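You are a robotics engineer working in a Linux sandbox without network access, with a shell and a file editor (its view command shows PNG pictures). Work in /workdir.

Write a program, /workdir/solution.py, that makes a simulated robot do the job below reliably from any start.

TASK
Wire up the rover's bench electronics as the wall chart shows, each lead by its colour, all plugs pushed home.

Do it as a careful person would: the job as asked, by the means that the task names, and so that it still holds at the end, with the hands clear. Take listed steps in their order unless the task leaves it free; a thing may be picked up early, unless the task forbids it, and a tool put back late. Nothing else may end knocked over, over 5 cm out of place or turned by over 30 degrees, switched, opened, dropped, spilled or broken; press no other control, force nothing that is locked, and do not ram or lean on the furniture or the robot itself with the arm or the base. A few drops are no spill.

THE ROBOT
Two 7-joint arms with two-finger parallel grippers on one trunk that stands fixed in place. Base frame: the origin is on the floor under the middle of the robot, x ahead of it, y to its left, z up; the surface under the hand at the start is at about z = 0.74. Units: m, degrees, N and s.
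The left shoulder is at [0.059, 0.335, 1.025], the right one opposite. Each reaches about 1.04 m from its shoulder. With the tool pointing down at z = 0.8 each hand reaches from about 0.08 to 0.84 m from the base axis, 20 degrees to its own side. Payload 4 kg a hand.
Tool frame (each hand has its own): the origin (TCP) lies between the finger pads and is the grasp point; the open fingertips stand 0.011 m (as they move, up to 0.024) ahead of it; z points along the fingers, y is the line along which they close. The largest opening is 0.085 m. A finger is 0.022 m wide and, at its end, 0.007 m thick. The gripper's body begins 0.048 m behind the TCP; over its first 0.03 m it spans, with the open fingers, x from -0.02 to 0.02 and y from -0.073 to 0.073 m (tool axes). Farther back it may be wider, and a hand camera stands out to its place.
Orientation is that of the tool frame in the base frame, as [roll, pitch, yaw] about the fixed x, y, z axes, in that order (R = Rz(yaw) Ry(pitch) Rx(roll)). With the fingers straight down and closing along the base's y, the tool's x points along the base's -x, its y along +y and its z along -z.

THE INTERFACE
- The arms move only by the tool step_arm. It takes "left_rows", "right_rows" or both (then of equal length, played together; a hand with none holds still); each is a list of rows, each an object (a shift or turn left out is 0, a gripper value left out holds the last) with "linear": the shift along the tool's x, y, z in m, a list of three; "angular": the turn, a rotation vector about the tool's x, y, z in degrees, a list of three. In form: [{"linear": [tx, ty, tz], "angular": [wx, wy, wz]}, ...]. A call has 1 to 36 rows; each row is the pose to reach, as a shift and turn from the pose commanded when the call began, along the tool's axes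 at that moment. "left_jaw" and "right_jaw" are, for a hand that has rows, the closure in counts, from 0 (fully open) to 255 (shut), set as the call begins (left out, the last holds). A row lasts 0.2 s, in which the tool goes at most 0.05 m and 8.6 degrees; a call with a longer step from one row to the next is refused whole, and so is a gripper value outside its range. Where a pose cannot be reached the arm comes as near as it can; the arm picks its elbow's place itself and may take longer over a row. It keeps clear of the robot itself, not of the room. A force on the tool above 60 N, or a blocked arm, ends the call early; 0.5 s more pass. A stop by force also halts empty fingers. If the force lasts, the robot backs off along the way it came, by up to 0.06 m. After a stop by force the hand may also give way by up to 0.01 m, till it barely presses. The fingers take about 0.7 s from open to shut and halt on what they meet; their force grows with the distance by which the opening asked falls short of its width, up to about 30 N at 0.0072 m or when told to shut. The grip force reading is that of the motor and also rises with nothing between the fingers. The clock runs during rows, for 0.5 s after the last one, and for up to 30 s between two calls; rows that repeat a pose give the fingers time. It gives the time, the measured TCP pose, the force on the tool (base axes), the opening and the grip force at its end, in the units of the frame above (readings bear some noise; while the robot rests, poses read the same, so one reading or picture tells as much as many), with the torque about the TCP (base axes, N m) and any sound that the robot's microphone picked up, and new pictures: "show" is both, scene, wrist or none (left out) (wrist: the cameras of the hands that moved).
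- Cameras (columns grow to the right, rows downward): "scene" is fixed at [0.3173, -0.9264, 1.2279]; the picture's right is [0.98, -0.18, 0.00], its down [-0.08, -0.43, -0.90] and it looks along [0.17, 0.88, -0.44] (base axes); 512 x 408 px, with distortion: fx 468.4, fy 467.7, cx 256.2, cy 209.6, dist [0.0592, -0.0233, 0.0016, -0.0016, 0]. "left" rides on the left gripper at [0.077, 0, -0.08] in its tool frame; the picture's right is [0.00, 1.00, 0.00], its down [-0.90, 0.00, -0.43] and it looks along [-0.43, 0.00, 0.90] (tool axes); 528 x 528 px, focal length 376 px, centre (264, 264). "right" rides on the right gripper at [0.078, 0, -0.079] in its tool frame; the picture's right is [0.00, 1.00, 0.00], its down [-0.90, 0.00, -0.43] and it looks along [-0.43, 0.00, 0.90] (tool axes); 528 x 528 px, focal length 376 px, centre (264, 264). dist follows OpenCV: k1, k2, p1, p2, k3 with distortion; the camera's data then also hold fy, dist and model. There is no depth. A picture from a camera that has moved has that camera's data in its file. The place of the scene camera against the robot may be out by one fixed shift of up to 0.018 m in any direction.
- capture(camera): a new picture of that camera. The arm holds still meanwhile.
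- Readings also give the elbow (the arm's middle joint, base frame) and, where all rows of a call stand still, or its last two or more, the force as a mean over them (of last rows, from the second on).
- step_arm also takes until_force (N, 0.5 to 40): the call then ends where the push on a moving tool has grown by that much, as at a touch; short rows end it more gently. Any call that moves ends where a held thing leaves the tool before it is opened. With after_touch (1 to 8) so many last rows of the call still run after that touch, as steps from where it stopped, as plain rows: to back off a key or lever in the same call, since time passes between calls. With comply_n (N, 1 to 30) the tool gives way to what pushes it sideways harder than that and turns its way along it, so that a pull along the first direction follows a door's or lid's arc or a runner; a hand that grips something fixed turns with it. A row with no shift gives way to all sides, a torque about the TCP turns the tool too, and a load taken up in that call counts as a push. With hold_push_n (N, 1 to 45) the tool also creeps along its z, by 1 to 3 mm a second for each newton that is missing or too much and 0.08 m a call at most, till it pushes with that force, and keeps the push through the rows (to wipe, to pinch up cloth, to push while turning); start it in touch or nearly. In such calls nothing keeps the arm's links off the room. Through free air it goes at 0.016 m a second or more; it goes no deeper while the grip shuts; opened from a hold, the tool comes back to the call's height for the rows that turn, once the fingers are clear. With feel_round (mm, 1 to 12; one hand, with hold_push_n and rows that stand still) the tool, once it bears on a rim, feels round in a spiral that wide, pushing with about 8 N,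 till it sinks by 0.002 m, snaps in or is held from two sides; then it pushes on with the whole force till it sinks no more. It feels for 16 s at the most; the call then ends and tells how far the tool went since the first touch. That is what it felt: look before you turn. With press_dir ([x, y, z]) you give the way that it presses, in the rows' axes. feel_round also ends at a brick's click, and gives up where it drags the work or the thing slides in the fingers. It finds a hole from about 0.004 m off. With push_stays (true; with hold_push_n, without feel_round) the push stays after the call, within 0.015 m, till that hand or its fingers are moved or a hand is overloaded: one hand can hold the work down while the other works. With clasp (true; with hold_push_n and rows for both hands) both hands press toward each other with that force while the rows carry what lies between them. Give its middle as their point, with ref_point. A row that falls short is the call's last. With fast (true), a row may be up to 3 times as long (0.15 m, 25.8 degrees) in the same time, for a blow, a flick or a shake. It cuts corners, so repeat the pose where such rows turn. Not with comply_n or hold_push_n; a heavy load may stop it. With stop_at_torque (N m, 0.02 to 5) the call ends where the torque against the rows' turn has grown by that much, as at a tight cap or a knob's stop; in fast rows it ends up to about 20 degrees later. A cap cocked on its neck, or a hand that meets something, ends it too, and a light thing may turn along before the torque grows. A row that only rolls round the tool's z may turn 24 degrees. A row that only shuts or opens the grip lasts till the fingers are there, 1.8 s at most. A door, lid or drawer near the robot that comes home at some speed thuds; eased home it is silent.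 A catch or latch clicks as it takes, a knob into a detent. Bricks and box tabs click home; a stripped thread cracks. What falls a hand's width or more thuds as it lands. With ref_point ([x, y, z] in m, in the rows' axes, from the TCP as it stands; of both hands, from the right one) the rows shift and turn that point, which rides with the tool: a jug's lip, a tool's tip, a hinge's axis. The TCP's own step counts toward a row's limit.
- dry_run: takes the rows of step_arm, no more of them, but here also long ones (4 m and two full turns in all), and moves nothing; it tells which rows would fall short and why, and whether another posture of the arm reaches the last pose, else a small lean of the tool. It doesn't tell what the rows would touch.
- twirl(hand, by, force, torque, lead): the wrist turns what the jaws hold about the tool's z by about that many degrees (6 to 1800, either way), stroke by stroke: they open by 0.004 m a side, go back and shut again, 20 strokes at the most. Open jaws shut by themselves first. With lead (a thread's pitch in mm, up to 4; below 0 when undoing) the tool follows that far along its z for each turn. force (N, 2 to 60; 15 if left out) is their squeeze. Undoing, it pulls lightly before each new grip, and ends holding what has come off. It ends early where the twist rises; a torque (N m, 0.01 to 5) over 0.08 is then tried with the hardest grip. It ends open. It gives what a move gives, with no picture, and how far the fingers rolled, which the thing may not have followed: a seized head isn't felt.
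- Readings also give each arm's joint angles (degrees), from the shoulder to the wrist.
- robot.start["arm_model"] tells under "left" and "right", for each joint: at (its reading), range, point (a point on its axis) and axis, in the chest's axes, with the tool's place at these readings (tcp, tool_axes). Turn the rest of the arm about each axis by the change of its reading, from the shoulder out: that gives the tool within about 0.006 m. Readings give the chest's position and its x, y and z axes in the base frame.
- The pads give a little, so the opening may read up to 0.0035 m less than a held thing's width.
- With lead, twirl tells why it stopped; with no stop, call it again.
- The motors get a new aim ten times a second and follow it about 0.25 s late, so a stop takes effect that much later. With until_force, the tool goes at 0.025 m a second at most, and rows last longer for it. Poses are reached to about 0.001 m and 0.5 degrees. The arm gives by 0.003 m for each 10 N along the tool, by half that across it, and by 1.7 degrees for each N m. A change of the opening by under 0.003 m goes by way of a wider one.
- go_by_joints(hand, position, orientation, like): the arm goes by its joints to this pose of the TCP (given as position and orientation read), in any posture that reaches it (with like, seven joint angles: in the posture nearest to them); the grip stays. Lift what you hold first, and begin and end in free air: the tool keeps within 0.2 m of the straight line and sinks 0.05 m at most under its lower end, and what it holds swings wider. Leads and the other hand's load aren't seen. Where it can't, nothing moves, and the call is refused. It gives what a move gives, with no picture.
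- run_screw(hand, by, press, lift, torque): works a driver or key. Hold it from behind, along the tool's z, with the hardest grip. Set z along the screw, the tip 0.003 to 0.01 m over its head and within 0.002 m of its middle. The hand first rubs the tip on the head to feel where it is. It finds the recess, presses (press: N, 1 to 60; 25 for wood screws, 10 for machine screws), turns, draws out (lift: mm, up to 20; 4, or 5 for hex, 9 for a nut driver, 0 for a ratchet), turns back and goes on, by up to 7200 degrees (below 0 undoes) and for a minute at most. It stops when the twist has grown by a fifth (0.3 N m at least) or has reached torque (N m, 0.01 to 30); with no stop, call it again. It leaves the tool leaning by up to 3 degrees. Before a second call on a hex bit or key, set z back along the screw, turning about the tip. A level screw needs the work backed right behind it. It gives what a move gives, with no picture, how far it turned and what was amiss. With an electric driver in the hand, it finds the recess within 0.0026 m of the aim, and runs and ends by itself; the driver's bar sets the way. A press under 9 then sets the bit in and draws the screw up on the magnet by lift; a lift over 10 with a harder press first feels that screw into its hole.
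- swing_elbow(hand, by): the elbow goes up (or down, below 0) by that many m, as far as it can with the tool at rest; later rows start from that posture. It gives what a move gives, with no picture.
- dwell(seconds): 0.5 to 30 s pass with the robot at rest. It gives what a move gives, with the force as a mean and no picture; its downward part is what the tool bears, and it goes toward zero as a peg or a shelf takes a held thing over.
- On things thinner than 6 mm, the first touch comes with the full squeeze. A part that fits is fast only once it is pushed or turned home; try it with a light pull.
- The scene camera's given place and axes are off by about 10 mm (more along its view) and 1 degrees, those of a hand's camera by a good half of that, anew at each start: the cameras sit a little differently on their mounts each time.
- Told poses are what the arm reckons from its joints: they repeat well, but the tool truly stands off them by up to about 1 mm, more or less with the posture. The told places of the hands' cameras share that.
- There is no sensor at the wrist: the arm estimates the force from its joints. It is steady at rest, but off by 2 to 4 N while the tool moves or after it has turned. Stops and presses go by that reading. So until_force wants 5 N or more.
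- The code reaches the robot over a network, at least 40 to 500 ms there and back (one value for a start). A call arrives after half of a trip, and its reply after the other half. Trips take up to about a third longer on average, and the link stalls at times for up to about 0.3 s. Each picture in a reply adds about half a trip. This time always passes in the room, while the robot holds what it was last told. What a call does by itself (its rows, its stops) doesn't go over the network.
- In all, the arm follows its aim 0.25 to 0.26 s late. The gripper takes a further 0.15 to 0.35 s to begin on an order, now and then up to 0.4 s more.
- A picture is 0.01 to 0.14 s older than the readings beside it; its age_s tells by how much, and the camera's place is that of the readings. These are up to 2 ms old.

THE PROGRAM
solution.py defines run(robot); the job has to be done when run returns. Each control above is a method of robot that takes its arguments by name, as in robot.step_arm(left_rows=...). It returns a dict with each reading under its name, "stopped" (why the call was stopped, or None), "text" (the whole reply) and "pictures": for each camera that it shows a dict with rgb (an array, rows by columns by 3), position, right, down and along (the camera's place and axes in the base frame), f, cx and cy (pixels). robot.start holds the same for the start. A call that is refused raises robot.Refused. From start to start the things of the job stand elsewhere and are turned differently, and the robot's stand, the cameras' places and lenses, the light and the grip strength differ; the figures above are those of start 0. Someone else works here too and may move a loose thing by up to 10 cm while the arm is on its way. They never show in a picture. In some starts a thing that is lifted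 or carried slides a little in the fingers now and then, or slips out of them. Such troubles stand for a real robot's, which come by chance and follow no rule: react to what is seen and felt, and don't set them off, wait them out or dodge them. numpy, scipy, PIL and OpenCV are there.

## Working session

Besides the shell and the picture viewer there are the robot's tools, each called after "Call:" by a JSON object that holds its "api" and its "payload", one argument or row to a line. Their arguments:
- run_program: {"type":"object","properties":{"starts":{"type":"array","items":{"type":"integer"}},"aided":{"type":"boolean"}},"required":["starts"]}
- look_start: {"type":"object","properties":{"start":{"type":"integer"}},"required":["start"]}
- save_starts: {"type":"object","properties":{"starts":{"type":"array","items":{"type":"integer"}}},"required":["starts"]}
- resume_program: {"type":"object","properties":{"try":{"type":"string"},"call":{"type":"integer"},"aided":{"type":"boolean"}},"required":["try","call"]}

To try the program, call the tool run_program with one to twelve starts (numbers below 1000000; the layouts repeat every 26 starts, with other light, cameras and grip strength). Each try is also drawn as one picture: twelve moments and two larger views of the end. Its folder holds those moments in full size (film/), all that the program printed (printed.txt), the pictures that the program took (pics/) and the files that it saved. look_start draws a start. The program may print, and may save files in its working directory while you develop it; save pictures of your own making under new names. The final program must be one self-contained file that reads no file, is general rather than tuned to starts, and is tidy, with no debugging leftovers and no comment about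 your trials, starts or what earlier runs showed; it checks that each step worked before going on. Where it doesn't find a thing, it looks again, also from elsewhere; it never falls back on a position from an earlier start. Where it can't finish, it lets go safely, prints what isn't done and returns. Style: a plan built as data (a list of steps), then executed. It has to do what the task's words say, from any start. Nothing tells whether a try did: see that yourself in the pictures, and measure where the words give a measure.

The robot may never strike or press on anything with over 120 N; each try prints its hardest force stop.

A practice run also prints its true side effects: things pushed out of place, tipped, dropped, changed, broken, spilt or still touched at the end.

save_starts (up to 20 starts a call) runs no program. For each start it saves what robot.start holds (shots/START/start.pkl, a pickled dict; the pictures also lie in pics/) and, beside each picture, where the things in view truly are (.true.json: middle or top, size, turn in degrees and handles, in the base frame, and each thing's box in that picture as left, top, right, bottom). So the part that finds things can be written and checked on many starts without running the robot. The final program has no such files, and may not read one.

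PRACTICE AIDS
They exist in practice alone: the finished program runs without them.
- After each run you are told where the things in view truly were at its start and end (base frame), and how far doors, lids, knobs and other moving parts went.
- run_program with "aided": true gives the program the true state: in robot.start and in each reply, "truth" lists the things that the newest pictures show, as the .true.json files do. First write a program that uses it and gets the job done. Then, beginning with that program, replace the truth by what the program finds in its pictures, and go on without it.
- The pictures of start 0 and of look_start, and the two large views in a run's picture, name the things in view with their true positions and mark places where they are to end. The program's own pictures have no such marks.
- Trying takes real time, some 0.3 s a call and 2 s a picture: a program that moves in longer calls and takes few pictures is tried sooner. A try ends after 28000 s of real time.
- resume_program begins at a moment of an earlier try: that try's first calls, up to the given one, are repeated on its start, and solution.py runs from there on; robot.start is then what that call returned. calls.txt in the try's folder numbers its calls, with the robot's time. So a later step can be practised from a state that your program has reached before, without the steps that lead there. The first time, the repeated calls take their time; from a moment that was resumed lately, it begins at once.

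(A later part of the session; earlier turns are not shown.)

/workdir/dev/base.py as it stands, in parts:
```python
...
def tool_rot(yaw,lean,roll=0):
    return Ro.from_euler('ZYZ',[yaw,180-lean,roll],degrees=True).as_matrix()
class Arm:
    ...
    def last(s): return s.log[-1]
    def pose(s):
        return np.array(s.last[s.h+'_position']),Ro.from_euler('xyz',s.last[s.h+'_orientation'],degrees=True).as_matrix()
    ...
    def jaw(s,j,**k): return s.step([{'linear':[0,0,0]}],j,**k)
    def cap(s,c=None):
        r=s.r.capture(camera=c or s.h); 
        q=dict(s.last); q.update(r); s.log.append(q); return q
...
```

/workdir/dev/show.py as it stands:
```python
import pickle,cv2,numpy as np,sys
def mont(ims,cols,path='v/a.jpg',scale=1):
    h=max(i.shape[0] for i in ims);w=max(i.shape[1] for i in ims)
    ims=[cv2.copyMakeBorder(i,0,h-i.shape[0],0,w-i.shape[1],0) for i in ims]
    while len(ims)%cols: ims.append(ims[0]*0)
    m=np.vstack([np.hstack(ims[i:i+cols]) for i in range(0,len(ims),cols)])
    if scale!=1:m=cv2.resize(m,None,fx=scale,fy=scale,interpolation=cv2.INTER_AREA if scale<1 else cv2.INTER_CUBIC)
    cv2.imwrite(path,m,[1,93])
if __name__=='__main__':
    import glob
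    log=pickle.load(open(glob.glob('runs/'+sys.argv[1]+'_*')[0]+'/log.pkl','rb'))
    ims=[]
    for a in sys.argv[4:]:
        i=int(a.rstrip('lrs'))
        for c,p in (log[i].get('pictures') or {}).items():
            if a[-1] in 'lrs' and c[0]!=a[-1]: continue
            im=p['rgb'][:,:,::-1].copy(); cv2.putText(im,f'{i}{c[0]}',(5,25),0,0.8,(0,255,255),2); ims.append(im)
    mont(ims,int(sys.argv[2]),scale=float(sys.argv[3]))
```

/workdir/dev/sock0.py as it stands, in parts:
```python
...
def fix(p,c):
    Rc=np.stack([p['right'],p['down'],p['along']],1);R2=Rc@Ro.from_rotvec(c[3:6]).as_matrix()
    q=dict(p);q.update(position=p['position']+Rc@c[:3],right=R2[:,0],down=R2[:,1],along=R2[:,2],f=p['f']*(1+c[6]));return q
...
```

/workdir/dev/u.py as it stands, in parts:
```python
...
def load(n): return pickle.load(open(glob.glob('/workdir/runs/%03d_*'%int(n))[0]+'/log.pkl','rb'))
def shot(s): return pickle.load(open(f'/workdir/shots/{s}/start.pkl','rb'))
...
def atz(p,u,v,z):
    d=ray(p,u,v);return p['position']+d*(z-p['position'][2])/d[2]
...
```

Call:
{"api": "run_program", "payload": {
  "starts": [0],
  "aided": true
}}

```text
start 0: the program crashed; ended at 46 s after 21 calls; force stops 0; side effects: wire yellow b is still touched; wire yellow is still touched; picture: runs/006_start0/film.png
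truly, at the start (base frame, m): purple patch lead middle [0.32, 0.251, 0.742]; purple plug middle [0.414, 0.316, 0.748], turned 104.0 degrees; purple plug middle [0.434, 0.238, 0.748], turned 104.0 degrees; orange patch lead middle [0.341, 0.085, 0.743]; orange plug middle [0.423, 0.164, 0.748], turned 114.0 degrees; orange plug middle [0.455, 0.091, 0.748], turned 114.0 degrees; red patch lead middle [0.367, -0.079, 0.744]; red plug middle [0.441, 0.007, 0.748], turned 120.0 degrees; red plug middle [0.481, -0.062, 0.748], turned 118.0 degrees; yellow patch lead middle [0.414, -0.153, 0.743]; yellow plug middle [0.518, -0.107, 0.748], turned 94.0 degrees; yellow plug middle [0.523, -0.187, 0.748], turned 93.0 degrees; blue patch lead middle [0.38, -0.36, 0.744]; blue plug middle [0.452, -0.269, 0.747], turned 121.0 degrees; blue plug middle [0.493, -0.337, 0.747], turned 121.0 degrees; green patch lead middle [0.381, -0.435, 0.744]
truly, at the end (base frame, m): purple patch lead middle [0.32, 0.251, 0.742]; purple plug middle [0.414, 0.316, 0.748], turned 104.0 degrees; purple plug middle [0.434, 0.238, 0.748], turned 104.0 degrees; orange patch lead middle [0.341, 0.085, 0.743]; orange plug middle [0.423, 0.164, 0.748], turned 114.0 degrees; orange plug middle [0.455, 0.091, 0.748], turned 114.0 degrees; red patch lead middle [0.364, -0.074, 0.743]; red plug middle [0.441, 0.007, 0.748], turned 120.0 degrees; red plug middle [0.479, -0.06, 0.748], turned 112.0 degrees; yellow patch lead middle [0.59, -0.229, 0.819]; yellow plug middle [0.634, -0.127, 0.791], turned -90.0 degrees; yellow plug middle [0.568, -0.198, 0.749], turned -180.0 degrees; blue patch lead middle [0.38, -0.36, 0.744]; blue plug middle [0.452, -0.269, 0.747], turned 121.0 degrees; blue plug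 middle [0.493, -0.337, 0.747], turned 121.0 degrees; green patch lead middle [0.381, -0.435, 0.744]
, -1.3] w 0.03 0.0 q [-50.0, 46.7, -94.3, 97.6, 46.5, 87.7, 131.3] None []
    [([0.634, -0.127, 0.791], -90.0, 1), ([0.568, -0.203, 0.755], 123.0, 55)]
    [([0.634, -0.127, 0.791], -90.0, 1), ([0.568, -0.203, 0.755], 123.0, 55)]
17 right t 39.7 [0.5623, -0.2082, 0.8182] [-180.0, 19.9, -146.9] F [-1.9, 0.8, -0.3] w 0.038 0.1 q [-32.7, 62.8, -74.2, 109.1, 82.0, 52.1, 137.7] None []
18 right t 41.4 [0.5609, -0.2065, 0.7746] [-179.6, 20.4, -146.9] F [-6.6, -2.8, 16.0] w 0.0445 6.7 q [-30.9, 66.4, -69.4, 111.1, 90.5, 49.0, 131.3] None []
19 right t 44.3 [0.5588, -0.2038, 0.7813] [-179.9, 20.2, -146.8] F [-11.8, 0.6, 26.6] w 0.0 20.2 q [-30.8, 65.6, -70.0, 111.0, 88.8, 49.1, 132.3] None [('left_mean force', [0.03, 0.25, -1.69]), ('right_mean force', [-11.24, -1.77, 23.06])]
20 right t 45.6 [0.5573, -0.2052, 0.7812] [179.8, 19.7, -147.0] F [-1.7, 0.0, 0.5] w 0.0 24.1 q [-30.9, 65.4, -69.9, 110.8, 87.6, 49.1, 133.0] stopped in row 2 (right hand): the held thing left the tool; the commanded pose is now the measured one [('stopped in row 2 (right hand)', 'the held thing left the tool; the commanded pose is now the measured one')]
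Traceback (most recent call last):
  File "solution.py", line 32, in run
    try: main(robot,Arm(robot,'left',log),Arm(robot,'right',log))
         ~~~~^^^^^^^^^^^^^^^^^^^^^^^^^^^^^^^^^^^^^^^^^^^^^^^^^^^^
  File "solution.py", line 74, in main
    do(R,'yellow',1,[0.6352,-0.207,0.776],20,2,-1)
    ~~^^^^^^^^^^^^^^^^^^^^^^^^^^^^^^^^^^^^^^^^^^^^
  File "solution.py", line 59, in do
    path(A,ps[:14],show='scene');truth(A,col); path(A,ps[14:],show='both');truth(A,col)
    ~~~~^^^^^^^^^^^^^^^^^^^^^^^^
  File "solution.py", line 36, in path
    return A.step([{'linear':list(R0.T@(p-p0)),'angular':list(Ro.from_matrix(R0.T@R).as_rotvec(degrees=True))} for p,R in poses],**k)
           ~~~~~~^^^^^^^^^^^^^^^^^^^^^^^^^^^^^^^^^^^^^^^^^^^^^^^^^^^^^^^^^^^^^^^^^^^^^^^^^^^^^^^^^^^^^^^^^^^^^^^^^^^^^^^^^^^^^^^^^^^^
  File "solution.py", line 16, in step
    r=s.r.step_arm(**k); s.log.append(r)
Refused: row 1 steps farther than a row can; nothing moved
```

```bash
cd /workdir; cut -c1-420 runs/006*/printed.txt | tr -d ',' | head -42
```

```text
1 right t 1.6 [0.4498 -0.4509 1.05] [-179.9 0.1 -179.9] F [-1.3 0.4 1.5] w 0.0853 0.1 q [-64.9 43.4 -93.3 88.0 43.5 93.6 154.0] None []
    [([0.518 -0.107 0.748] 94.0 90) ([0.523 -0.187 0.748] 93.0 90)]
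2 left t 4.2 [0.5097 -0.1084 0.8172] [179.9 20.0 -176.1] F [0.9 -0.7 -2.9] w 0.0385 0.1 q [32.5 55.5 -38.9 78.4 60.6 58.6 85.5] None []
3 left t 6.0 [0.5101 -0.1064 0.7672] [-179.9 20.1 -175.9] F [0.0 -1.6 -1.7] w 0.0385 0.1 q [33.5 59.2 -35.8 80.3 64.1 53.5 81.1] None []
4 left t 7.3 [0.5101 -0.1064 0.7673] [-179.9 20.1 -176.0] F [0.8 -0.5 -2.3] w 0.016 29.6 q [33.5 59.2 -35.8 80.3 64.1 53.5 81.1] None [('left_mean force' [0.84 -0.58 -2.07]) ('right_mean force' [-1.2 -0.35 -0.92])]
5 left t 9.2 [0.5108 -0.1071 0.8478] [-179.9 20.1 -175.9] F [0.3 -1.6 -2.2] w 0.016 29.5 q [32.1 52.8 -39.5 77.3 57.9 60.7 88.2] None []
6 left t 12.7 [0.5481 -0.1181 0.8481] [-135.1 0.0 -88.2] F [0.1 0.4 -0.3] w 0.016 29.6 q [53.2 49.8 -10.3 88.4 76.8 47.0 -29.0] None []
    [([0.563 -0.116 0.833] -178.0 76) ([0.556 -0.201 0.748] 121.0 90)]
7 left t 16.4 [0.5867 -0.1258 0.8488] [179.9 -70.1 0.3] F [0.4 0.3 -1.6] w 0.016 30.2 q [63.9 60.5 2.2 91.4 103.7 58.4 -151.5] None []
    [([0.606 -0.126 0.841] -90.0 0) ([0.569 -0.203 0.755] 123.0 55)]
8 left t 17.7 [0.6162 -0.126 0.8281] [-179.7 -70.1 -0.1] F [1.8 0.5 -1.4] w 0.016 30.3 q [61.6 64.0 3.0 87.5 105.7 56.4 -151.4] None []
9 left t 18.8 [0.6154 -0.1261 0.8119] [-179.5 -69.6 -0.8] F [-0.1 0.2 0.5] w 0.016 29.7 q [61.4 65.5 2.9 87.3 106.9 56.1 -152.9] None []
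    [([0.635 -0.126 0.803] -91.0 1) ([0.568 -0.203 0.755] 122.0 55)]
10 left t 22.7 [0.6138 -0.1268 0.7991] [179.4 -71.5 0.9] F [1.7 -1.0 -0.6] w 0.016 29.9 q [62.2 68.2 3.3 86.1 107.4 58.5 -155.5] stopped in row 10 (left hand): it sank and bears again or is held from two sides; the commanded pose is now the measured one [('left_mean force' [-1.91 0.54 7.21]) ('right_mean force' [-1.24 -0.03 0.5]) ('the left tool went since the first touch' [-0.0009 0.0 -0.0073
    [([0.634 -0.127 0.791] -90.0 1) ([0.568 -0.203 0.755] 123.0 55)]
11 left t 24.2 [0.6139 -0.1268 0.7992] [179.4 -71.4 0.8] F [2.4 -2.1 -5.0] w 0.016 29.5 q [62.2 68.1 3.2 86.2 107.4 58.4 -155.4] None []
12 left t 26.4 [0.6139 -0.1268 0.7993] [179.3 -71.5 1.0] F [1.3 -1.3 0.0] w 0.03 0.0 q [62.2 68.2 3.2 86.1 107.3 58.4 -155.4] None [('left_mean force' [0.63 -0.75 -0.81]) ('right_mean force' [-1.43 0.31 0.5])]
13 left t 27.7 [0.5761 -0.1263 0.8134] [179.4 -71.4 0.9] F [0.5 -0.9 -1.3] w 0.03 0.0 q [65.1 65.4 1.9 90.9 105.5 61.3 -156.6] None []
    [([0.634 -0.127 0.791] -90.0 1) ([0.568 -0.203 0.755] 123.0 55)]
14 left t 29.4 [0.5758 -0.1263 0.964] [179.3 -71.3 0.9] F [1.1 0.2 0.5] w 0.03 0.0 q [63.9 47.7 -0.1 93.3 98.0 59.4 -139.1] None []
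15 left t 33.1 [0.4997 -0.0267 0.9993] [-149.8 -0.2 -90.0] F [1.4 -0.6 -1.1] w 0.03 0.0 q [24.8 30.4 -40.9 91.1 54.3 59.9 4.3] None []
16 left t 36.4 [0.4496 0.3299 1.0017] [-179.9 0.1 -179.8] F [0.2 -0.4 -1.3] w 0.03 0.0 q [-50.0 46.7 -94.3 97.6 46.5 87.7 131.3] None []
    [([0.634 -0.127 0.791] -90.0 1) ([0.568 -0.203 0.755] 123.0 55)]
    [([0.634 -0.127 0.791] -90.0 1) ([0.568 -0.203 0.755] 123.0 55)]
17 right t 39.7 [0.5623 -0.2082 0.8182] [-180.0 19.9 -146.9] F [-1.9 0.8 -0.3] w 0.038 0.1 q [-32.7 62.8 -74.2 109.1 82.0 52.1 137.7] None []
18 right t 41.4 [0.5609 -0.2065 0.7746] [-179.6 20.4 -146.9] F [-6.6 -2.8 16.0] w 0.0445 6.7 q [-30.9 66.4 -69.4 111.1 90.5 49.0 131.3] None []
19 right t 44.3 [0.5588 -0.2038 0.7813] [-179.9 20.2 -146.8] F [-11.8 0.6 26.6] w 0.0 20.2 q [-30.8 65.6 -70.0 111.0 88.8 49.1 132.3] None [('left_mean force' [0.03 0.25 -1.69]) ('right_mean force' [-11.24 -1.77 23.06])]
20 right t 45.6 [0.5573 -0.2052 0.7812] [179.8 19.7 -147.0] F [-1.7 0.0 0.5] w 0.0 24.1 q [-30.9 65.4 -69.9 110.8 87.6 49.1 133.0] stopped in row 2 (right hand): the held thing left the tool; the commanded pose is now the measured one [('stopped in row 2 (right hand)' 'the held thing left the tool; the commanded pose is now the measured one')]
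Traceback (most recent call last):
  File "solution.py" line 32 in run
    try: main(robotArm(robot'left'log)Arm(robot'right'log))
         ~~~~^^^^^^^^^^^^^^^^^^^^^^^^^^^^^^^^^^^^^^^^^^^^^^^^^^^^
  File "solution.py" line 74 in main
    do(R'yellow'1[0.6352-0.2070.776]202-1)
    ~~^^^^^^^^^^^^^^^^^^^^^^^^^^^^^^^^^^^^^^^^^^^^
  File "solution.py" line 59 in do
    path(Aps[:14]show='scene');truth(Acol); path(Aps[14:]show='both');truth(Acol)
    ~~~~^^^^^^^^^^^^^^^^^^^^^^^^
```

```bash
cd /workdir; ./py dev/show.py 006 4 0.85 4s 6s 7s 10s 4l 7l 9l 10l 13l 14s 16s 17r; grep -a '^10 left' runs/006*/printed.txt | cut -c330-; rm -rf /tmp/x; ls runs/006*/pics | head -20 | tr '\n' ' '
```

```text
, [-1.24, -0.03, 0.5]), ('the left tool went since the first touch', [-0.0009, 0.0, -0.0073]), ('heard', 'snap'), ('stopped in row 10 (left hand)', 'it sank and bears again, or is held from two sides; the commanded pose is now the measured one')]
000_left.json 000_left.png 000_right.json 000_right.png 000_scene.json 000_scene.png 002_left.json 002_left.png 005_left.json 005_left.png 005_scene.json 005_scene.png 007_scene.json 007_scene.png 008_left.json 008_left.png 008_scene.json 008_scene.png 010_left.json 010_left.png 
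```

View /workdir/v/a.jpg

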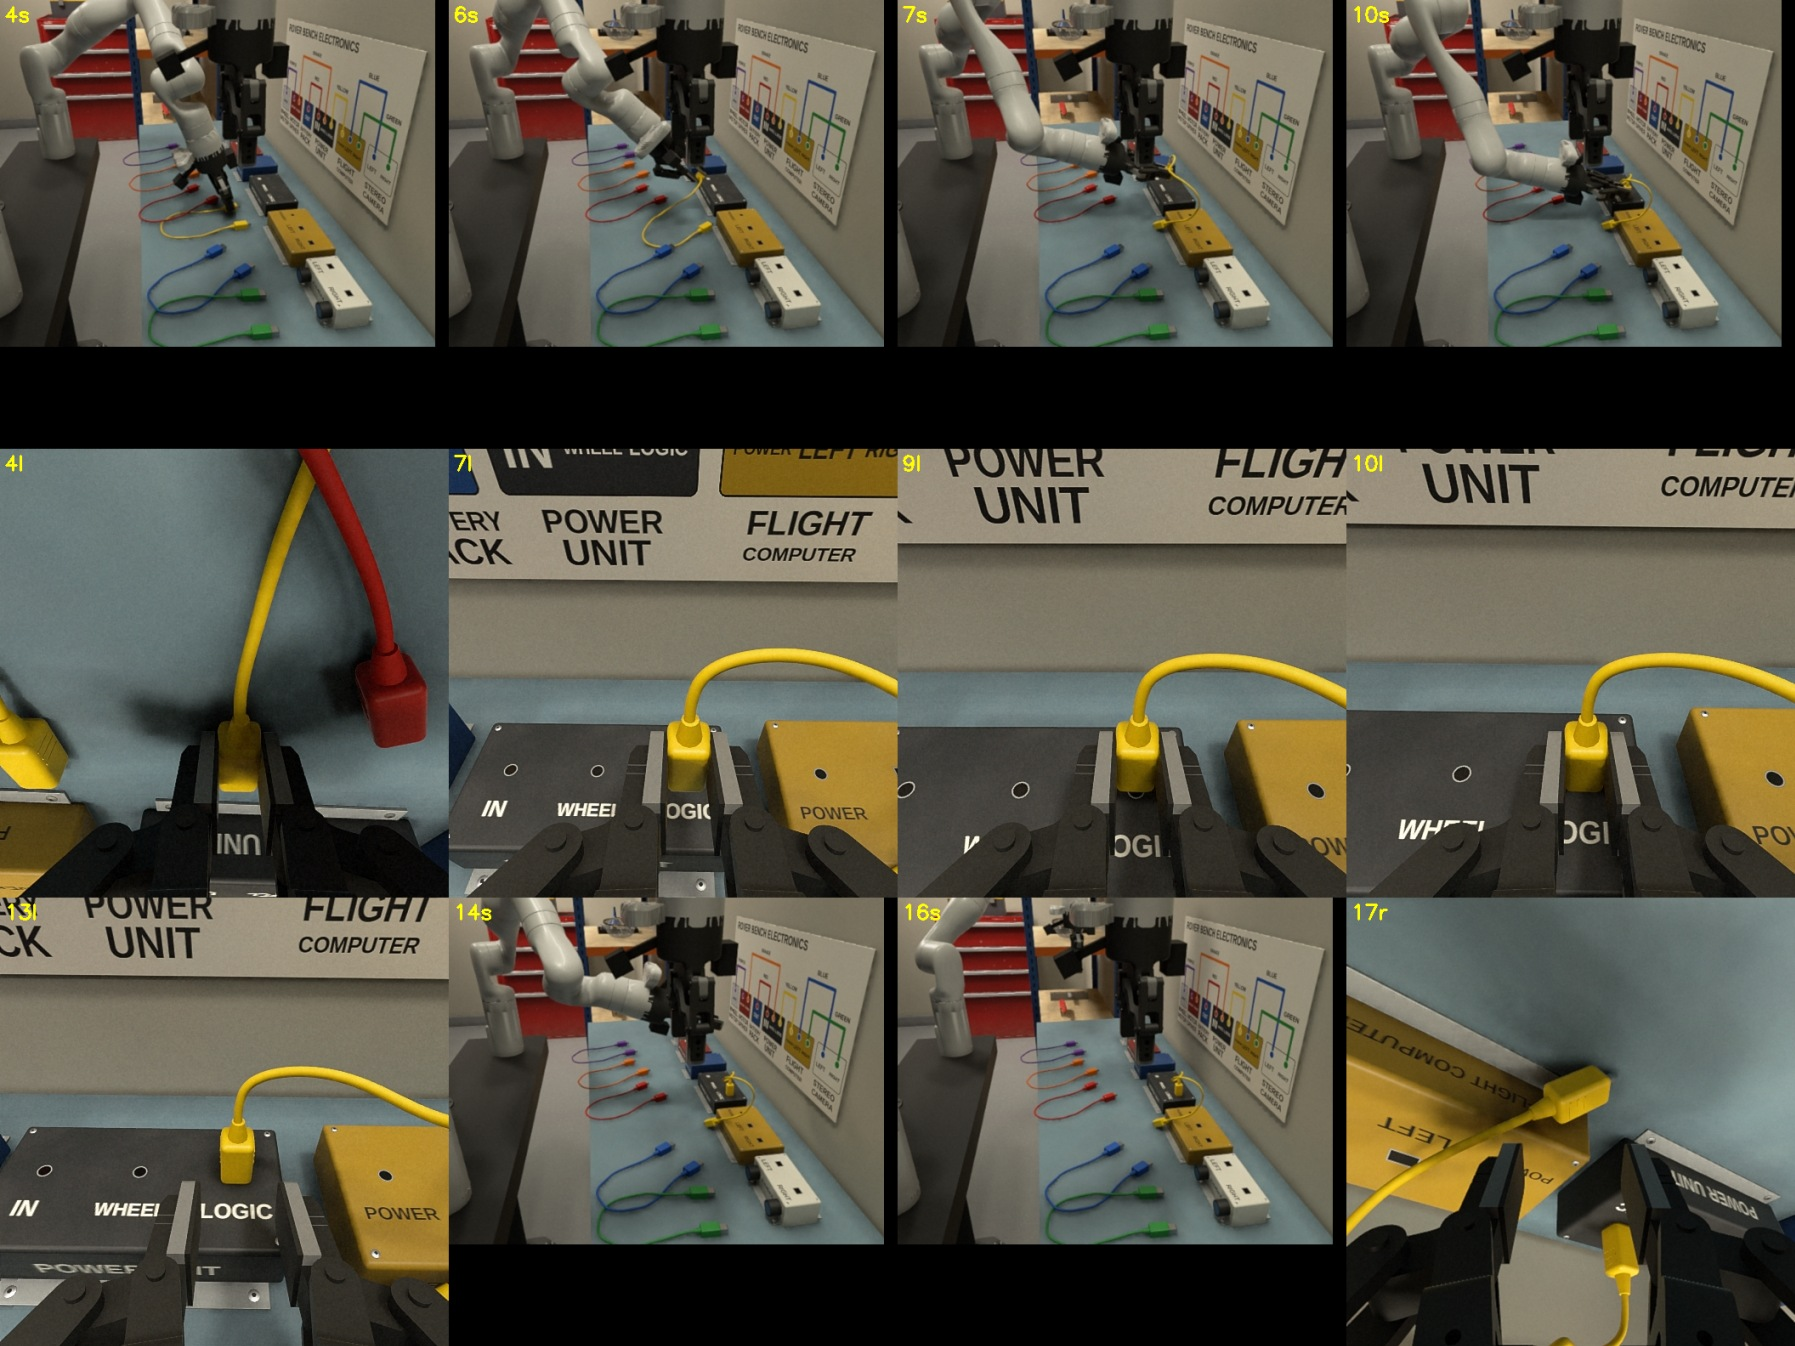

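```bash
cd /workdir; cat > dev/kin.py <<'E'
def turn_about(axis, angle):
    """Rotation matrices about one unit axis, for any array of angles in radians."""
    k = np.cross(np.eye(3), axis)
    angle = np.asarray(angle, float)[..., None, None]
    return np.eye(3) + np.sin(angle) * k + (1 - np.cos(angle)) * (k @ k)


class Chain:
    """Kinematics of one arm, for many postures at once (angles in radians)."""

    def __init__(self, start, hand):
        model = start["arm_model"][hand]
        chest, axes = np.array(start["chest position"]), np.array(start["chest axes"])
        self.zero = np.radians(model["at"])
        self.low, self.high = np.radians(model["range"]).T
        self.points = np.array(model["point"]) @ axes + chest
        self.axes = np.array(model["axis"]) @ axes
        self.axes /= np.linalg.norm(self.axes, axis=1, keepdims=True)
        self.tcp = np.array(model["tcp"]) @ axes + chest
        self.tool = Ro.from_matrix((np.array(model["tool_axes"]) @ axes).T).as_matrix()

    def forward(self, q):
        rot, shift = np.tile(np.eye(3), (len(q), 1, 1)), np.zeros((len(q), 3))
        points, axes = [], []
        for j in range(7):
            points.append(rot @ self.points[j] + shift)
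            axes.append(rot @ self.axes[j])
            rot = rot @ turn_about(self.axes[j], q[:, j] - self.zero[j])
            shift = points[-1] - rot @ self.points[j]
        return rot @ self.tcp + shift, rot @ self.tool, np.stack(points, 1), np.stack(axes, 1)

    def solve(self, q, position, rotation, steps, w=np.ones(7)):
        """Least joint motion from q to the pose; gives postures, misses and joint places."""
        for step in range(steps + 1):
            tcp, tool, points, axes = self.forward(q)
            spin = Ro.from_matrix(rotation @ tool.transpose(0, 2, 1)).as_rotvec()
            error = np.hstack([position - tcp, 0.3 * spin])
            if step == steps:
                return q, np.linalg.norm(error, axis=1), points
            jac = np.concatenate([np.cross(axes, tcp[:, None] - points), 0.3 * axes], 2)
            gram = jac.transpose(0, 2, 1) @ (w[:,None]*jac) + 1e-4 * np.eye(6)
            move = w*(jac @ np.linalg.solve(gram, error[..., None]))[..., 0]
            move /= np.maximum(1, 2 * np.abs(move).max(1, keepdims=True))
            q = np.clip(q + move, self.low, self.high)
E
cat > /tmp/a.py <<'E'
from u import *
exec(open('dev/base.py').read());exec(open('dev/kin.py').read())
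from sock0 import *
np.set_printoptions(precision=1)
for n,h,rng in((6,'left',range(2,17)),(4,'right',[2,3,4,7,9,10,11,14]),(4,'left',[1,15,17,21])):
  L=load(n);C=Chain(L[0],h)
  for i in rng:
    p0,R0=pose(L[i-1],h);p1,R1=pose(L[i],h);q=np.radians([L[i-1][h+'_joint angles']]);a=Ro.from_matrix(R0.T@R1).as_rotvec()
    if np.linalg.norm(p1-p0)<.03:continue
    for u in np.linspace(0,1,15)[1:]: q,e,_=C.solve(q,p0+(p1-p0)*u,R0@Ro.from_rotvec(a*u).as_matrix(),3)
    print(n,i,np.degrees(q[0])-L[i][h+'_joint angles'],1000*(C.forward(np.radians([L[i][h+'_joint angles']]))[0][0]-p1))
np.set_printoptions(precision=4)
L=load(4);c=np.array([-0.0006,0.0093,0.0021,-0.0175,0.0053,-0.0082,0])
print(atz(fix(L[8]['pictures']['right'],c),295.5,344.5,.776),atz(fix(L[0]['pictures']['right'],c),180.5,338.7,.776))
E
./py /tmp/a.py; python3 -c "import mujoco" 2>&1 | tail -1
```

```text
6 2 [-0.   0.  -0.1 -0.  -0.  -0.   0. ] [0.1 0.3 0.1]
6 3 [-0.1  0.1 -0.3 -0.   0.2  0.2 -0.1] [0.2 0.5 0.1]
6 5 [-0.2  0.2 -0.6  0.   0.4  0.3 -0.2] [ 0.6 -0.2  0.6]
6 6 [ 0.5 -0.1  0.8  0.  -0.4 -0.5  0.2] [-0.2 -0.   0.2]
6 7 [-2.3  0.1 -3.9 -0.1  1.7  2.6  0.8] [0.9 1.2 0.6]
6 8 [ 0.  -0.1  0.1 -0.1 -0.  -0.1 -0. ] [-0.2  0.8 -0.7]
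6 13 [ 0.2 -0.   0.2 -0.1 -0.2 -0.1  0. ] [ 0.2  0.3 -0.5]
6 14 [ 0.3  0.   0.5  0.1 -0.1 -0.3 -0.1] [-0.  -0.   0.1]
6 15 [ 9.5 -3.5 15.6  0.3 -8.7 -5.7  5.7] [ 0.3  0.6 -0.4]
6 16 [-0.4 -8.2  9.7  0.1 -7.6 -7.2  8.3] [ 0.3 -0.  -0. ]
4 2 [ 0.2 -0.1  0.4 -0.  -0.2 -0.2  0.1] [-0.2  0.8  0.3]
4 3 [-0.1  0.2 -0.5  0.1  0.5  0.3 -0.3] [0.2 0.6 0.2]
4 4 [ 0.2 -0.2  0.5  0.  -0.5 -0.3  0.3] [ 0.4 -0.9  0.3]
4 7 [-0.  -0.2  0.3  0.  -0.2 -0.3  0.1] [-0.2  0.5 -0.2]
4 9 [ 0.8 -1.5  1.9  0.1  0.5 -1.4 -1.8] [0.5 0.4 0.3]
4 10 [ 2.7 -6.4  8.7  0.1 -6.5 -7.6  5.4] [ 0.   0.  -0.1]
4 14 [  7.7  14.7 -17.    0.3  10.4  18.5 -12.2] [0.4 0.4 0.2]
4 1 [-0.1  0.3 -0.4  0.1  0.4  0.1 -0.3] [ 0.  -0.1  0.5]
4 15 [-0.1  0.2 -0.3  0.1  0.3  0.2 -0.3] [0.6 0.3 0.8]
4 17 [ 0.2 -0.2  0.5  0.  -0.5 -0.2  0.4] [ 0.4 -0.  -0.1]
4 21 [-0.4  0.4 -0.7  0.   0.7  0.4 -0.5] [ 0.4 -0.1  0.4]
[ 0.6429 -0.462   0.776 ] [ 0.6429 -0.3992  0.776 ]
```

Call:
{"api": "save_starts", "payload": {
  "starts": [26,52,78,104,130]
}}

```text
shots/26: start.pkl, pics/000_scene.true.json, pics/000_right.true.json, pics/000_left.true.json
shots/52: start.pkl, pics/000_scene.true.json, pics/000_right.true.json, pics/000_left.true.json
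shots/78: start.pkl, pics/000_scene.true.json, pics/000_right.true.json, pics/000_left.true.json
shots/104: start.pkl, pics/000_scene.true.json, pics/000_right.true.json, pics/000_left.true.json
shots/130: start.pkl, pics/000_scene.true.json, pics/000_right.true.json, pics/000_left.true.json
```

```bash
cd /workdir; ./py -c "
from u import *
for s in [0,26,52,78,104,130]:
    d=shot(s);print(s,d['left_position'],d['pictures']['scene']['position'],d['pictures']['scene']['f'],d['pictures']['left']['position'],json.load(open(f'shots/{s}/pics/000_left.true.json'))['things'][1]['centre'])
"
```

```text
0 [0.5131, 0.1793, 0.9946] [ 0.3173 -0.9264  1.2279] 468.4 [0.436  0.1795 1.0753] [0.414, 0.316, 0.748]
26 [0.4502, 0.0902, 1.076] [ 0.0259 -0.8491  1.1574] 552.8 [0.3736 0.0899 1.1566] [0.414, 0.316, 0.748]
52 [0.5268, 0.1328, 1.0209] [ 0.121  -0.9062  1.1113] 486.5 [0.4498 0.1327 1.1013] [0.414, 0.316, 0.748]
78 [0.4486, 0.1009, 1.0586] [ 0.1046 -0.8976  1.1194] 480.4 [0.3715 0.1009 1.1389] [0.414, 0.316, 0.748]
104 [0.5195, 0.1595, 1.0194] [ 0.0829 -0.8912  1.1056] 472.5 [0.4425 0.1595 1.1   ] [0.414, 0.316, 0.748]
130 [0.4448, 0.1154, 1.0525] [ 0.033  -0.8587  1.1375] 549.7 [0.3678 0.1152 1.1331] [0.414, 0.316, 0.748]
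```

```bash
cd /workdir; cat > dev/e3.py <<'E'
def dense(ps,v=0.04,w=8):
    out=[]
    for (p0,R0),(p1,R1) in zip(ps,ps[1:]):
        a=Ro.from_matrix(R0.T@R1).as_rotvec()
        n=int(max(1,np.ceil(np.linalg.norm(p1-p0)/v),np.ceil(np.degrees(np.linalg.norm(a))/w)))
        out+=[(p0+(p1-p0)*i/n,R0@Ro.from_rotvec(a*i/n).as_matrix()) for i in range(1,n+1)]
    return out
def path(A,poses,v=0.04,show=None,**k):
    ps=dense([A.pose()]+poses,v,7.5)
    while ps:
        p0,R0=A.pose(); part,ps=ps[:22],ps[22:]
        if show and not ps:k['show']=show
        r=A.step([{'linear':list(R0.T@(p-p0)),'angular':list(Ro.from_matrix(R0.T@R).as_rotvec(degrees=True))} for p,R in dense([(p0,R0)]+part,0.049,8.5)],**k)
def truth(A,col,tag=None):
    for r in A.log[::-1]:
        t=[t for t in r.get('truth') or [] if t['name']==col+' plug']
        if len(t)==2:
            if tag:print('#',tag,[(q['centre'],q['yaw'],q.get('tilt')) for q in t],[q['centre'] for q in r['truth'] if q['name']==col+' patch lead'])
            return t
def posture(A,ps):
    C=A.C;rng=np.random.default_rng(0);q=rng.uniform(C.low,C.high,(150,7))*0.8;q[:,1]=abs(q[:,1])*.6;q[:,0]*=.5;q[:,2]*=.6
    q,e,_=C.solve(q,*ps[0],25);q0=q=q[e<1e-3];m=np.full(len(q),30.);sg=1 if A.h=='left' else -1
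    if not len(q):return None,-99
    for p,R in dense(ps,0.05,15):
        q,e,P=C.solve(q,p,R,2)
        m=np.min([m,np.degrees(np.minimum(q-C.low,C.high-q)*[1,1,1,4,1,1,1]).min(1),30-e*1e4,(P[:,3,2]-0.95)*200,(0.66-P[:,3:,0].max(1))*500,(P[:,3,1]*sg+0.05)*200,np.degrees(abs(q[:,5]))-5],0)
    return q0[np.argmax(m)],m.max()
def joints(A,q1,n):
    q0=np.radians(A.last[A.h+'_joint angles'])
    for u in np.linspace(0,1,n+1)[1:]:
        q=q0+(q1-q0)*u;p,R,_,_=A.C.forward(q[None])
        r=A.r.go_by_joints(hand=A.h,position=list(p[0]),orientation=list(Ro.from_matrix(R[0]).as_euler('xyz',degrees=True)),like=list(np.degrees(q)));A.log.append(r)
        print(len(A.log)-1,'joints',r['clock'],p[0],np.degrees(q).round(),r[A.h+'_joint angles'],r['stopped'])
def tuck(A,q):
    return np.r_[0,np.radians(-22),0,np.radians(112),q[4:]]
def goto(A,q1):
    q0=np.radians(A.last[A.h+'_joint angles'])
    for n in range(1,8):
        p=A.C.forward(q0+(q1-q0)*np.linspace(0,1,n*8+1)[:,None])[0]
        if all(np.linalg.norm(p[i:i+9]-np.linspace(p[i],p[i+8],9),axis=1).max()<0.16 and p[i:i+9,2].min()>min(p[i,2],p[i+8,2])-0.035 for i in range(0,n*8,8)):break
    joints(A,q1,n)
def do(A,col,k,sock,sgn,mode):
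    t=truth(A,col,col+' before')[k]; c=np.array(t['centre']); yaw=t['yaw']-90; sock=np.array(sock)
    d=np.array([np.cos(np.radians(yaw)),np.sin(np.radians(yaw)),0]); front=c+d*0.0155
    best=None
    for lean in (20,12):
        R=tool_rot(yaw,lean,0); l=np.radians(lean)
        p=front-d*(0.0235*np.sin(l)+0.011*np.cos(l)+0.005); p[2]=0.7415+0.0235*np.cos(l)+0.011*np.sin(l)
        tip=R.T@(c+d*t['size'][2]/2-p)
        R2=tool_rot(0,90-lean,180); goal=sock-R2@tip
        a=p+[0,0,0.08];b=goal+[-0.03,0,0.04];U=np.linspace(0,1,13)[1:]
        rot=lambda u:tool_rot(yaw*(1-u),lean+(90-2*lean)*u,-180*sgn*u)
        if mode=='low': mid=[(a+(b-a)*u,rot(u)) for u in U]
        if mode=='front':
            b0=np.array([0.47,a[1]+0.06*sgn,0.92]);mid=[(a+(b0-a)*u,rot(u)) for u in U]+[(b,R2)]
        if mode=='high':
            b0=np.array([0.52,sock[1]-0.17*sgn,1.13]);a0=a+[0,0,0.26];mid=[(a0+(b0-a0)*u,rot(u)) for u in np.r_[0,U]]+[(b0+[0.03,0.08*sgn,-0.06],R2),(b+[0,0.08*sgn,0.08],R2),(b,R2)]
        ps=[(p+[0,0,0.2],R),(p,R),(a,R)]+mid+[(goal+[0,0,0.02],R2)]
        q,m=posture(A,ps+[(goal,R2),(goal-R2[:,2]*0.04,R2)]);print('# margin',lean,m)
        if m>5:break
    else:return
    A.jaw(140)
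    goto(A,tuck(A,q));goto(A,q)
    A.move(p+[0,0,0.03],R);A.move(p,R,v=0.015);A.jaw(255)
    path(A,ps[2:],v=0.03)
    A.move(goal+[0,0,0.003],R2,v=0.01)
    r=A.step([{'linear':[0,0,0]}]*10,hold_push_n=20,feel_round=5,press_dir=list(R2.T@[0,0,-1]));print('#',r.get('heard'),r['stopped'])
    A.jaw(165)
    p,R=A.pose()
    path(A,[(p-R[:,2]*0.04,R),(p-R[:,2]*0.04+[0,0,0.2],R)])
    goto(A,tuck(A,np.radians(A.last[A.h+'_joint angles'])))
    A.cap('scene');truth(A,col,'%d after'%(len(A.log)-1))
S={'purple':[[0.636,0.3184,0.780],[0.6356,0.226,0.776]],'red':[[0.6355,0.0729,0.786],[0.6357,-0.0205,0.776]],'yellow':[[0.6357,-0.125,0.776],[0.6352,-0.207,0.776]],'blue':[[0.6352,-0.259,0.776],[0.6429,-0.3992,0.776]]}
def main(robot,L,R):
    v=int(np.argmin(abs(np.array([468.4,552.8,486.5,480.4,472.5,549.7])-robot.start['pictures']['scene']['f'])))
    k,s,sgn,mode=[(0,0,1,'low'),(0,0,-1,'low'),(0,1,-1,'low'),(0,1,1,'low'),(0,0,1,'high'),(0,0,1,'front')][v];print('#',v,k,s,sgn,mode)
    for A in (L,R):
        A.C=Chain(robot.start,A.h);goto(A,tuck(A,np.radians(A.last[A.h+'_joint angles'])))
    for A,col in ((L,'red'),(R,'yellow'),(R,'blue')):
        do(A,col,k,S[col][s],sgn,mode)
E
cat dev/base.py dev/kin.py dev/e3.py > solution.py; sed -i 's/^    finally: pickle.dump(log,open(.log.pkl.,.wb.))/    finally: pickle.dump(log,open("log.pkl","wb")); print(" "*3000)/' solution.py dev/base.py
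```

```text
(no output)
```

Call:
{"api": "run_program", "payload": {
  "starts": [0,26,52,78,104,130],
  "aided": true
}}

```text
start 0: the program ran to its end; ended at 91 s after 33 calls; force stops 0; side effects: none; picture: runs/008_start0/film.png
truly, at the start (base frame, m): purple patch lead middle [0.32, 0.251, 0.742]; purple plug middle [0.414, 0.316, 0.748], turned 104.0 degrees; purple plug middle [0.434, 0.238, 0.748], turned 104.0 degrees; orange patch lead middle [0.341, 0.085, 0.743]; orange plug middle [0.423, 0.164, 0.748], turned 114.0 degrees; orange plug middle [0.455, 0.091, 0.748], turned 114.0 degrees; red patch lead middle [0.367, -0.079, 0.744]; red plug middle [0.441, 0.007, 0.748], turned 120.0 degrees; red plug middle [0.481, -0.062, 0.748], turned 118.0 degrees; yellow patch lead middle [0.414, -0.153, 0.743]; yellow plug middle [0.518, -0.107, 0.748], turned 94.0 degrees; yellow plug middle [0.523, -0.187, 0.748], turned 93.0 degrees; blue patch lead middle [0.38, -0.36, 0.744]; blue plug middle [0.452, -0.269, 0.747], turned 121.0 degrees; blue plug middle [0.493, -0.337, 0.747], turned 121.0 degrees; green patch lead middle [0.381, -0.435, 0.744]
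truly, at the end (base frame, m): purple patch lead middle [0.32, 0.251, 0.742]; purple plug middle [0.414, 0.316, 0.748], turned 104.0 degrees; purple plug middle [0.434, 0.238, 0.748], turned 104.0 degrees; orange patch lead middle [0.341, 0.085, 0.743]; orange plug middle [0.423, 0.164, 0.748], turned 114.0 degrees; orange plug middle [0.455, 0.091, 0.748], turned 114.0 degrees; red patch lead middle [0.556, 0.014, 0.775]; red plug middle [0.633, 0.07, 0.801], turned -90.0 degrees; red plug middle [0.565, -0.117, 0.749], turned 29.0 degrees; yellow patch lead middle [0.608, -0.221, 0.84]; yellow plug middle [0.634, -0.127, 0.791], turned -90.0 degrees; yellow plug middle [0.568, -0.199, 0.756], turned 128.0 degrees; blue patch lead middle [0.38, -0.36, 0.744]; blue plug middle [0.452, -0.269, 0.747], turned 121.0 degrees; blue plug middle [0.493, -0.337, 0.747], turned 121.0 degrees; green patch lead middle [0.381, -0.435, 0.744]

start 26: the program ran to its end; ended at 92 s after 32 calls; force stops 0; side effects: none; picture: runs/008_start26/film.png
truly, at the start (base frame, m): purple patch lead middle [0.32, 0.251, 0.742]; purple plug middle [0.414, 0.316, 0.748], turned 104.0 degrees; purple plug middle [0.434, 0.238, 0.748], turned 104.0 degrees; orange patch lead middle [0.341, 0.085, 0.743]; orange plug middle [0.423, 0.164, 0.748], turned 114.0 degrees; orange plug middle [0.455, 0.091, 0.748], turned 114.0 degrees; red patch lead middle [0.367, -0.079, 0.744]; red plug middle [0.441, 0.007, 0.748], turned 120.0 degrees; red plug middle [0.481, -0.062, 0.748], turned 118.0 degrees; yellow patch lead middle [0.414, -0.153, 0.743]; yellow plug middle [0.518, -0.107, 0.748], turned 94.0 degrees; yellow plug middle [0.523, -0.187, 0.748], turned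 93.0 degrees; blue patch lead middle [0.38, -0.36, 0.744]; blue plug middle [0.452, -0.269, 0.747], turned 121.0 degrees; blue plug middle [0.493, -0.337, 0.747], turned 121.0 degrees; green patch lead middle [0.381, -0.435, 0.744]
truly, at the end (base frame, m): purple patch lead middle [0.32, 0.251, 0.742]; purple plug middle [0.414, 0.316, 0.748], turned 104.0 degrees; purple plug middle [0.434, 0.238, 0.748], turned 104.0 degrees; orange patch lead middle [0.341, 0.085, 0.743]; orange plug middle [0.423, 0.164, 0.748], turned 114.0 degrees; orange plug middle [0.455, 0.091, 0.748], turned 114.0 degrees; red patch lead middle [0.596, 0.107, 0.805]; red plug middle [0.633, 0.07, 0.801], turned -90.0 degrees; red plug middle [0.51, 0.001, 0.748], turned -109.0 degrees; yellow patch lead middle [0.597, -0.075, 0.804]; yellow plug middle [0.634, -0.127, 0.791], turned -91.0 degrees; yellow plug middle [0.529, -0.174, 0.748], turned -56.0 degrees; blue patch lead middle [0.38, -0.36, 0.744]; blue plug middle [0.452, -0.269, 0.747], turned 121.0 degrees; blue plug middle [0.493, -0.337, 0.747], turned 121.0 degrees; green patch lead middle [0.381, -0.435, 0.744]

start 52: the program ran to its end; ended at 96 s after 34 calls; force stops 0; side effects: none; picture: runs/008_start52/film.png
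truly, at the start (base frame, m): purple patch lead middle [0.32, 0.251, 0.742]; purple plug middle [0.414, 0.316, 0.748], turned 104.0 degrees; purple plug middle [0.434, 0.238, 0.748], turned 104.0 degrees; orange patch lead middle [0.341, 0.085, 0.743]; orange plug middle [0.423, 0.164, 0.748], turned 114.0 degrees; orange plug middle [0.455, 0.091, 0.748], turned 114.0 degrees; red patch lead middle [0.367, -0.079, 0.744]; red plug middle [0.441, 0.007, 0.748], turned 120.0 degrees; red plug middle [0.481, -0.062, 0.748], turned 118.0 degrees; yellow patch lead middle [0.414, -0.153, 0.743]; yellow plug middle [0.518, -0.107, 0.748], turned 94.0 degrees; yellow plug middle [0.523, -0.187, 0.748], turned 93.0 degrees; blue patch lead middle [0.38, -0.36, 0.744]; blue plug middle [0.452, -0.269, 0.747], turned 121.0 degrees; blue plug middle [0.493, -0.337, 0.747], turned 121.0 degrees; green patch lead middle [0.381, -0.435, 0.744]
truly, at the end (base frame, m): purple patch lead middle [0.32, 0.251, 0.742]; purple plug middle [0.414, 0.316, 0.748], turned 104.0 degrees; purple plug middle [0.434, 0.238, 0.748], turned 104.0 degrees; orange patch lead middle [0.341, 0.085, 0.743]; orange plug middle [0.423, 0.164, 0.748], turned 114.0 degrees; orange plug middle [0.455, 0.091, 0.748], turned 114.0 degrees; red patch lead middle [0.587, 0.033, 0.807]; red plug middle [0.634, -0.023, 0.791], turned -90.0 degrees; red plug middle [0.495, -0.051, 0.748], turned -73.0 degrees; yellow patch lead middle [0.622, -0.142, 0.832]; yellow plug middle [0.634, -0.208, 0.791], turned -91.0 degrees; yellow plug middle [0.533, -0.194, 0.753], turned -130.0 degrees; blue patch lead middle [0.38, -0.36, 0.744]; blue plug middle [0.452, -0.269, 0.747], turned 121.0 degrees; blue plug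 middle [0.493, -0.337, 0.747], turned 121.0 degrees; green patch lead middle [0.381, -0.435, 0.744]

start 78: the program ran to its end; ended at 147 s after 48 calls; force stops 0; side effects: none; picture: runs/008_start78/film.png
truly, at the start (base frame, m): purple patch lead middle [0.32, 0.251, 0.742]; purple plug middle [0.414, 0.316, 0.748], turned 104.0 degrees; purple plug middle [0.434, 0.238, 0.748], turned 104.0 degrees; orange patch lead middle [0.341, 0.085, 0.743]; orange plug middle [0.423, 0.164, 0.748], turned 114.0 degrees; orange plug middle [0.455, 0.091, 0.748], turned 114.0 degrees; red patch lead middle [0.367, -0.079, 0.744]; red plug middle [0.441, 0.007, 0.748], turned 120.0 degrees; red plug middle [0.481, -0.062, 0.748], turned 118.0 degrees; yellow patch lead middle [0.414, -0.153, 0.743]; yellow plug middle [0.518, -0.107, 0.748], turned 94.0 degrees; yellow plug middle [0.523, -0.187, 0.748], turned 93.0 degrees; blue patch lead middle [0.38, -0.36, 0.744]; blue plug middle [0.452, -0.269, 0.747], turned 121.0 degrees; blue plug middle [0.493, -0.337, 0.747], turned 121.0 degrees; green patch lead middle [0.381, -0.435, 0.744]
truly, at the end (base frame, m): purple patch lead middle [0.32, 0.251, 0.742]; purple plug middle [0.414, 0.316, 0.748], turned 104.0 degrees; purple plug middle [0.434, 0.238, 0.748], turned 104.0 degrees; orange patch lead middle [0.341, 0.085, 0.743]; orange plug middle [0.423, 0.164, 0.748], turned 114.0 degrees; orange plug middle [0.455, 0.091, 0.748], turned 114.0 degrees; red patch lead middle [0.698, -0.089, 0.807]; red plug middle [0.634, -0.024, 0.792], turned -92.0 degrees; red plug middle [0.697, -0.177, 0.748], turned -87.0 degrees; yellow patch lead middle [0.588, -0.288, 0.797]; yellow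 plug middle [0.635, -0.208, 0.791], turned -90.0 degrees; yellow plug middle [0.56, -0.218, 0.748], turned 176.0 degrees; blue patch lead middle [0.531, -0.442, 0.749]; blue plug middle [0.596, -0.359, 0.747], turned -71.0 degrees; blue plug middle [0.501, -0.34, 0.749], turned -8.0 degrees; green patch lead middle [0.39, -0.436, 0.744]

start 104: the program ran to its end; ended at 109 s after 36 calls; force stops 0; side effects: none; picture: runs/008_start104/film.png
truly, at the start (base frame, m): purple patch lead middle [0.32, 0.251, 0.742]; purple plug middle [0.414, 0.316, 0.748], turned 104.0 degrees; purple plug middle [0.434, 0.238, 0.748], turned 104.0 degrees; orange patch lead middle [0.341, 0.085, 0.743]; orange plug middle [0.423, 0.164, 0.748], turned 114.0 degrees; orange plug middle [0.455, 0.091, 0.748], turned 114.0 degrees; red patch lead middle [0.367, -0.079, 0.744]; red plug middle [0.441, 0.007, 0.748], turned 120.0 degrees; red plug middle [0.481, -0.062, 0.748], turned 118.0 degrees; yellow patch lead middle [0.414, -0.153, 0.743]; yellow plug middle [0.518, -0.107, 0.748], turned 94.0 degrees; yellow plug middle [0.523, -0.187, 0.748], turned 93.0 degrees; blue patch lead middle [0.38, -0.36, 0.744]; blue plug middle [0.452, -0.269, 0.747], turned 121.0 degrees; blue plug middle [0.493, -0.337, 0.747], turned 121.0 degrees; green patch lead middle [0.381, -0.435, 0.744]
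truly, at the end (base frame, m): purple patch lead middle [0.32, 0.251, 0.742]; purple plug middle [0.414, 0.316, 0.748], turned 104.0 degrees; purple plug middle [0.434, 0.238, 0.748], turned 104.0 degrees; orange patch lead middle [0.341, 0.085, 0.743]; orange plug middle [0.423, 0.164, 0.748], turned 114.0 degrees; orange plug middle [0.455, 0.091, 0.748], turned 114.0 degrees; red patch lead middle [0.617, 0.034, 0.797]; red plug middle [0.632, 0.069, 0.802], turned -92.0 degrees; red plug middle [0.546, -0.054, 0.753], turned 129.0 degrees; yellow patch lead middle [0.648, -0.206, 0.782]; yellow plug middle [0.633, -0.127, 0.792], turned -90.0 degrees; yellow plug middle [0.536, -0.246, 0.754], turned 92.0 degrees; blue patch lead middle [0.38, -0.36, 0.744]; blue plug middle [0.452, -0.269, 0.747], turned 121.0 degrees; blue plug middle [0.493, -0.337, 0.747], turned 121.0 degrees; green patch lead middle [0.381, -0.435, 0.744]

start 130: the program ran to its end; ended at 88 s after 33 calls; force stops 0; side effects: none; picture: runs/008_start130/film.png
truly, at the start (base frame, m): purple patch lead middle [0.32, 0.251, 0.742]; purple plug middle [0.414, 0.316, 0.748], turned 104.0 degrees; purple plug middle [0.434, 0.238, 0.748], turned 104.0 degrees; orange patch lead middle [0.341, 0.085, 0.743]; orange plug middle [0.423, 0.164, 0.748], turned 114.0 degrees; orange plug middle [0.455, 0.091, 0.748], turned 114.0 degrees; red patch lead middle [0.367, -0.079, 0.744]; red plug middle [0.441, 0.007, 0.748], turned 120.0 degrees; red plug middle [0.481, -0.062, 0.748], turned 118.0 degrees; yellow patch lead middle [0.414, -0.153, 0.743]; yellow plug middle [0.518, -0.107, 0.748], turned 94.0 degrees; yellow plug middle [0.523, -0.187, 0.748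], turned 93.0 degrees; blue patch lead middle [0.38, -0.36, 0.744]; blue plug middle [0.452, -0.269, 0.747], turned 121.0 degrees; blue plug middle [0.493, -0.337, 0.747], turned 121.0 degrees; green patch lead middle [0.381, -0.435, 0.744]
truly, at the end (base frame, m): purple patch lead middle [0.32, 0.251, 0.742]; purple plug middle [0.414, 0.316, 0.748], turned 104.0 degrees; purple plug middle [0.434, 0.238, 0.748], turned 104.0 degrees; orange patch lead middle [0.341, 0.085, 0.743]; orange plug middle [0.423, 0.164, 0.748], turned 114.0 degrees; orange plug middle [0.455, 0.091, 0.748], turned 114.0 degrees; red patch lead middle [0.557, 0.006, 0.775]; red plug middle [0.633, 0.07, 0.801], turned -90.0 degrees; red plug middle [0.567, -0.13, 0.749], turned 31.0 degrees; yellow patch lead middle [0.555, -0.175, 0.77]; yellow plug middle [0.633, -0.127, 0.791], turned -91.0 degrees; yellow plug middle [0.559, -0.304, 0.749], turned 29.0 degrees; blue patch lead middle [0.38, -0.36, 0.744]; blue plug middle [0.452, -0.269, 0.747], turned 121.0 degrees; blue plug middle [0.493, -0.337, 0.747], turned 121.0 degrees; green patch lead middle [0.381, -0.435, 0.744]
```

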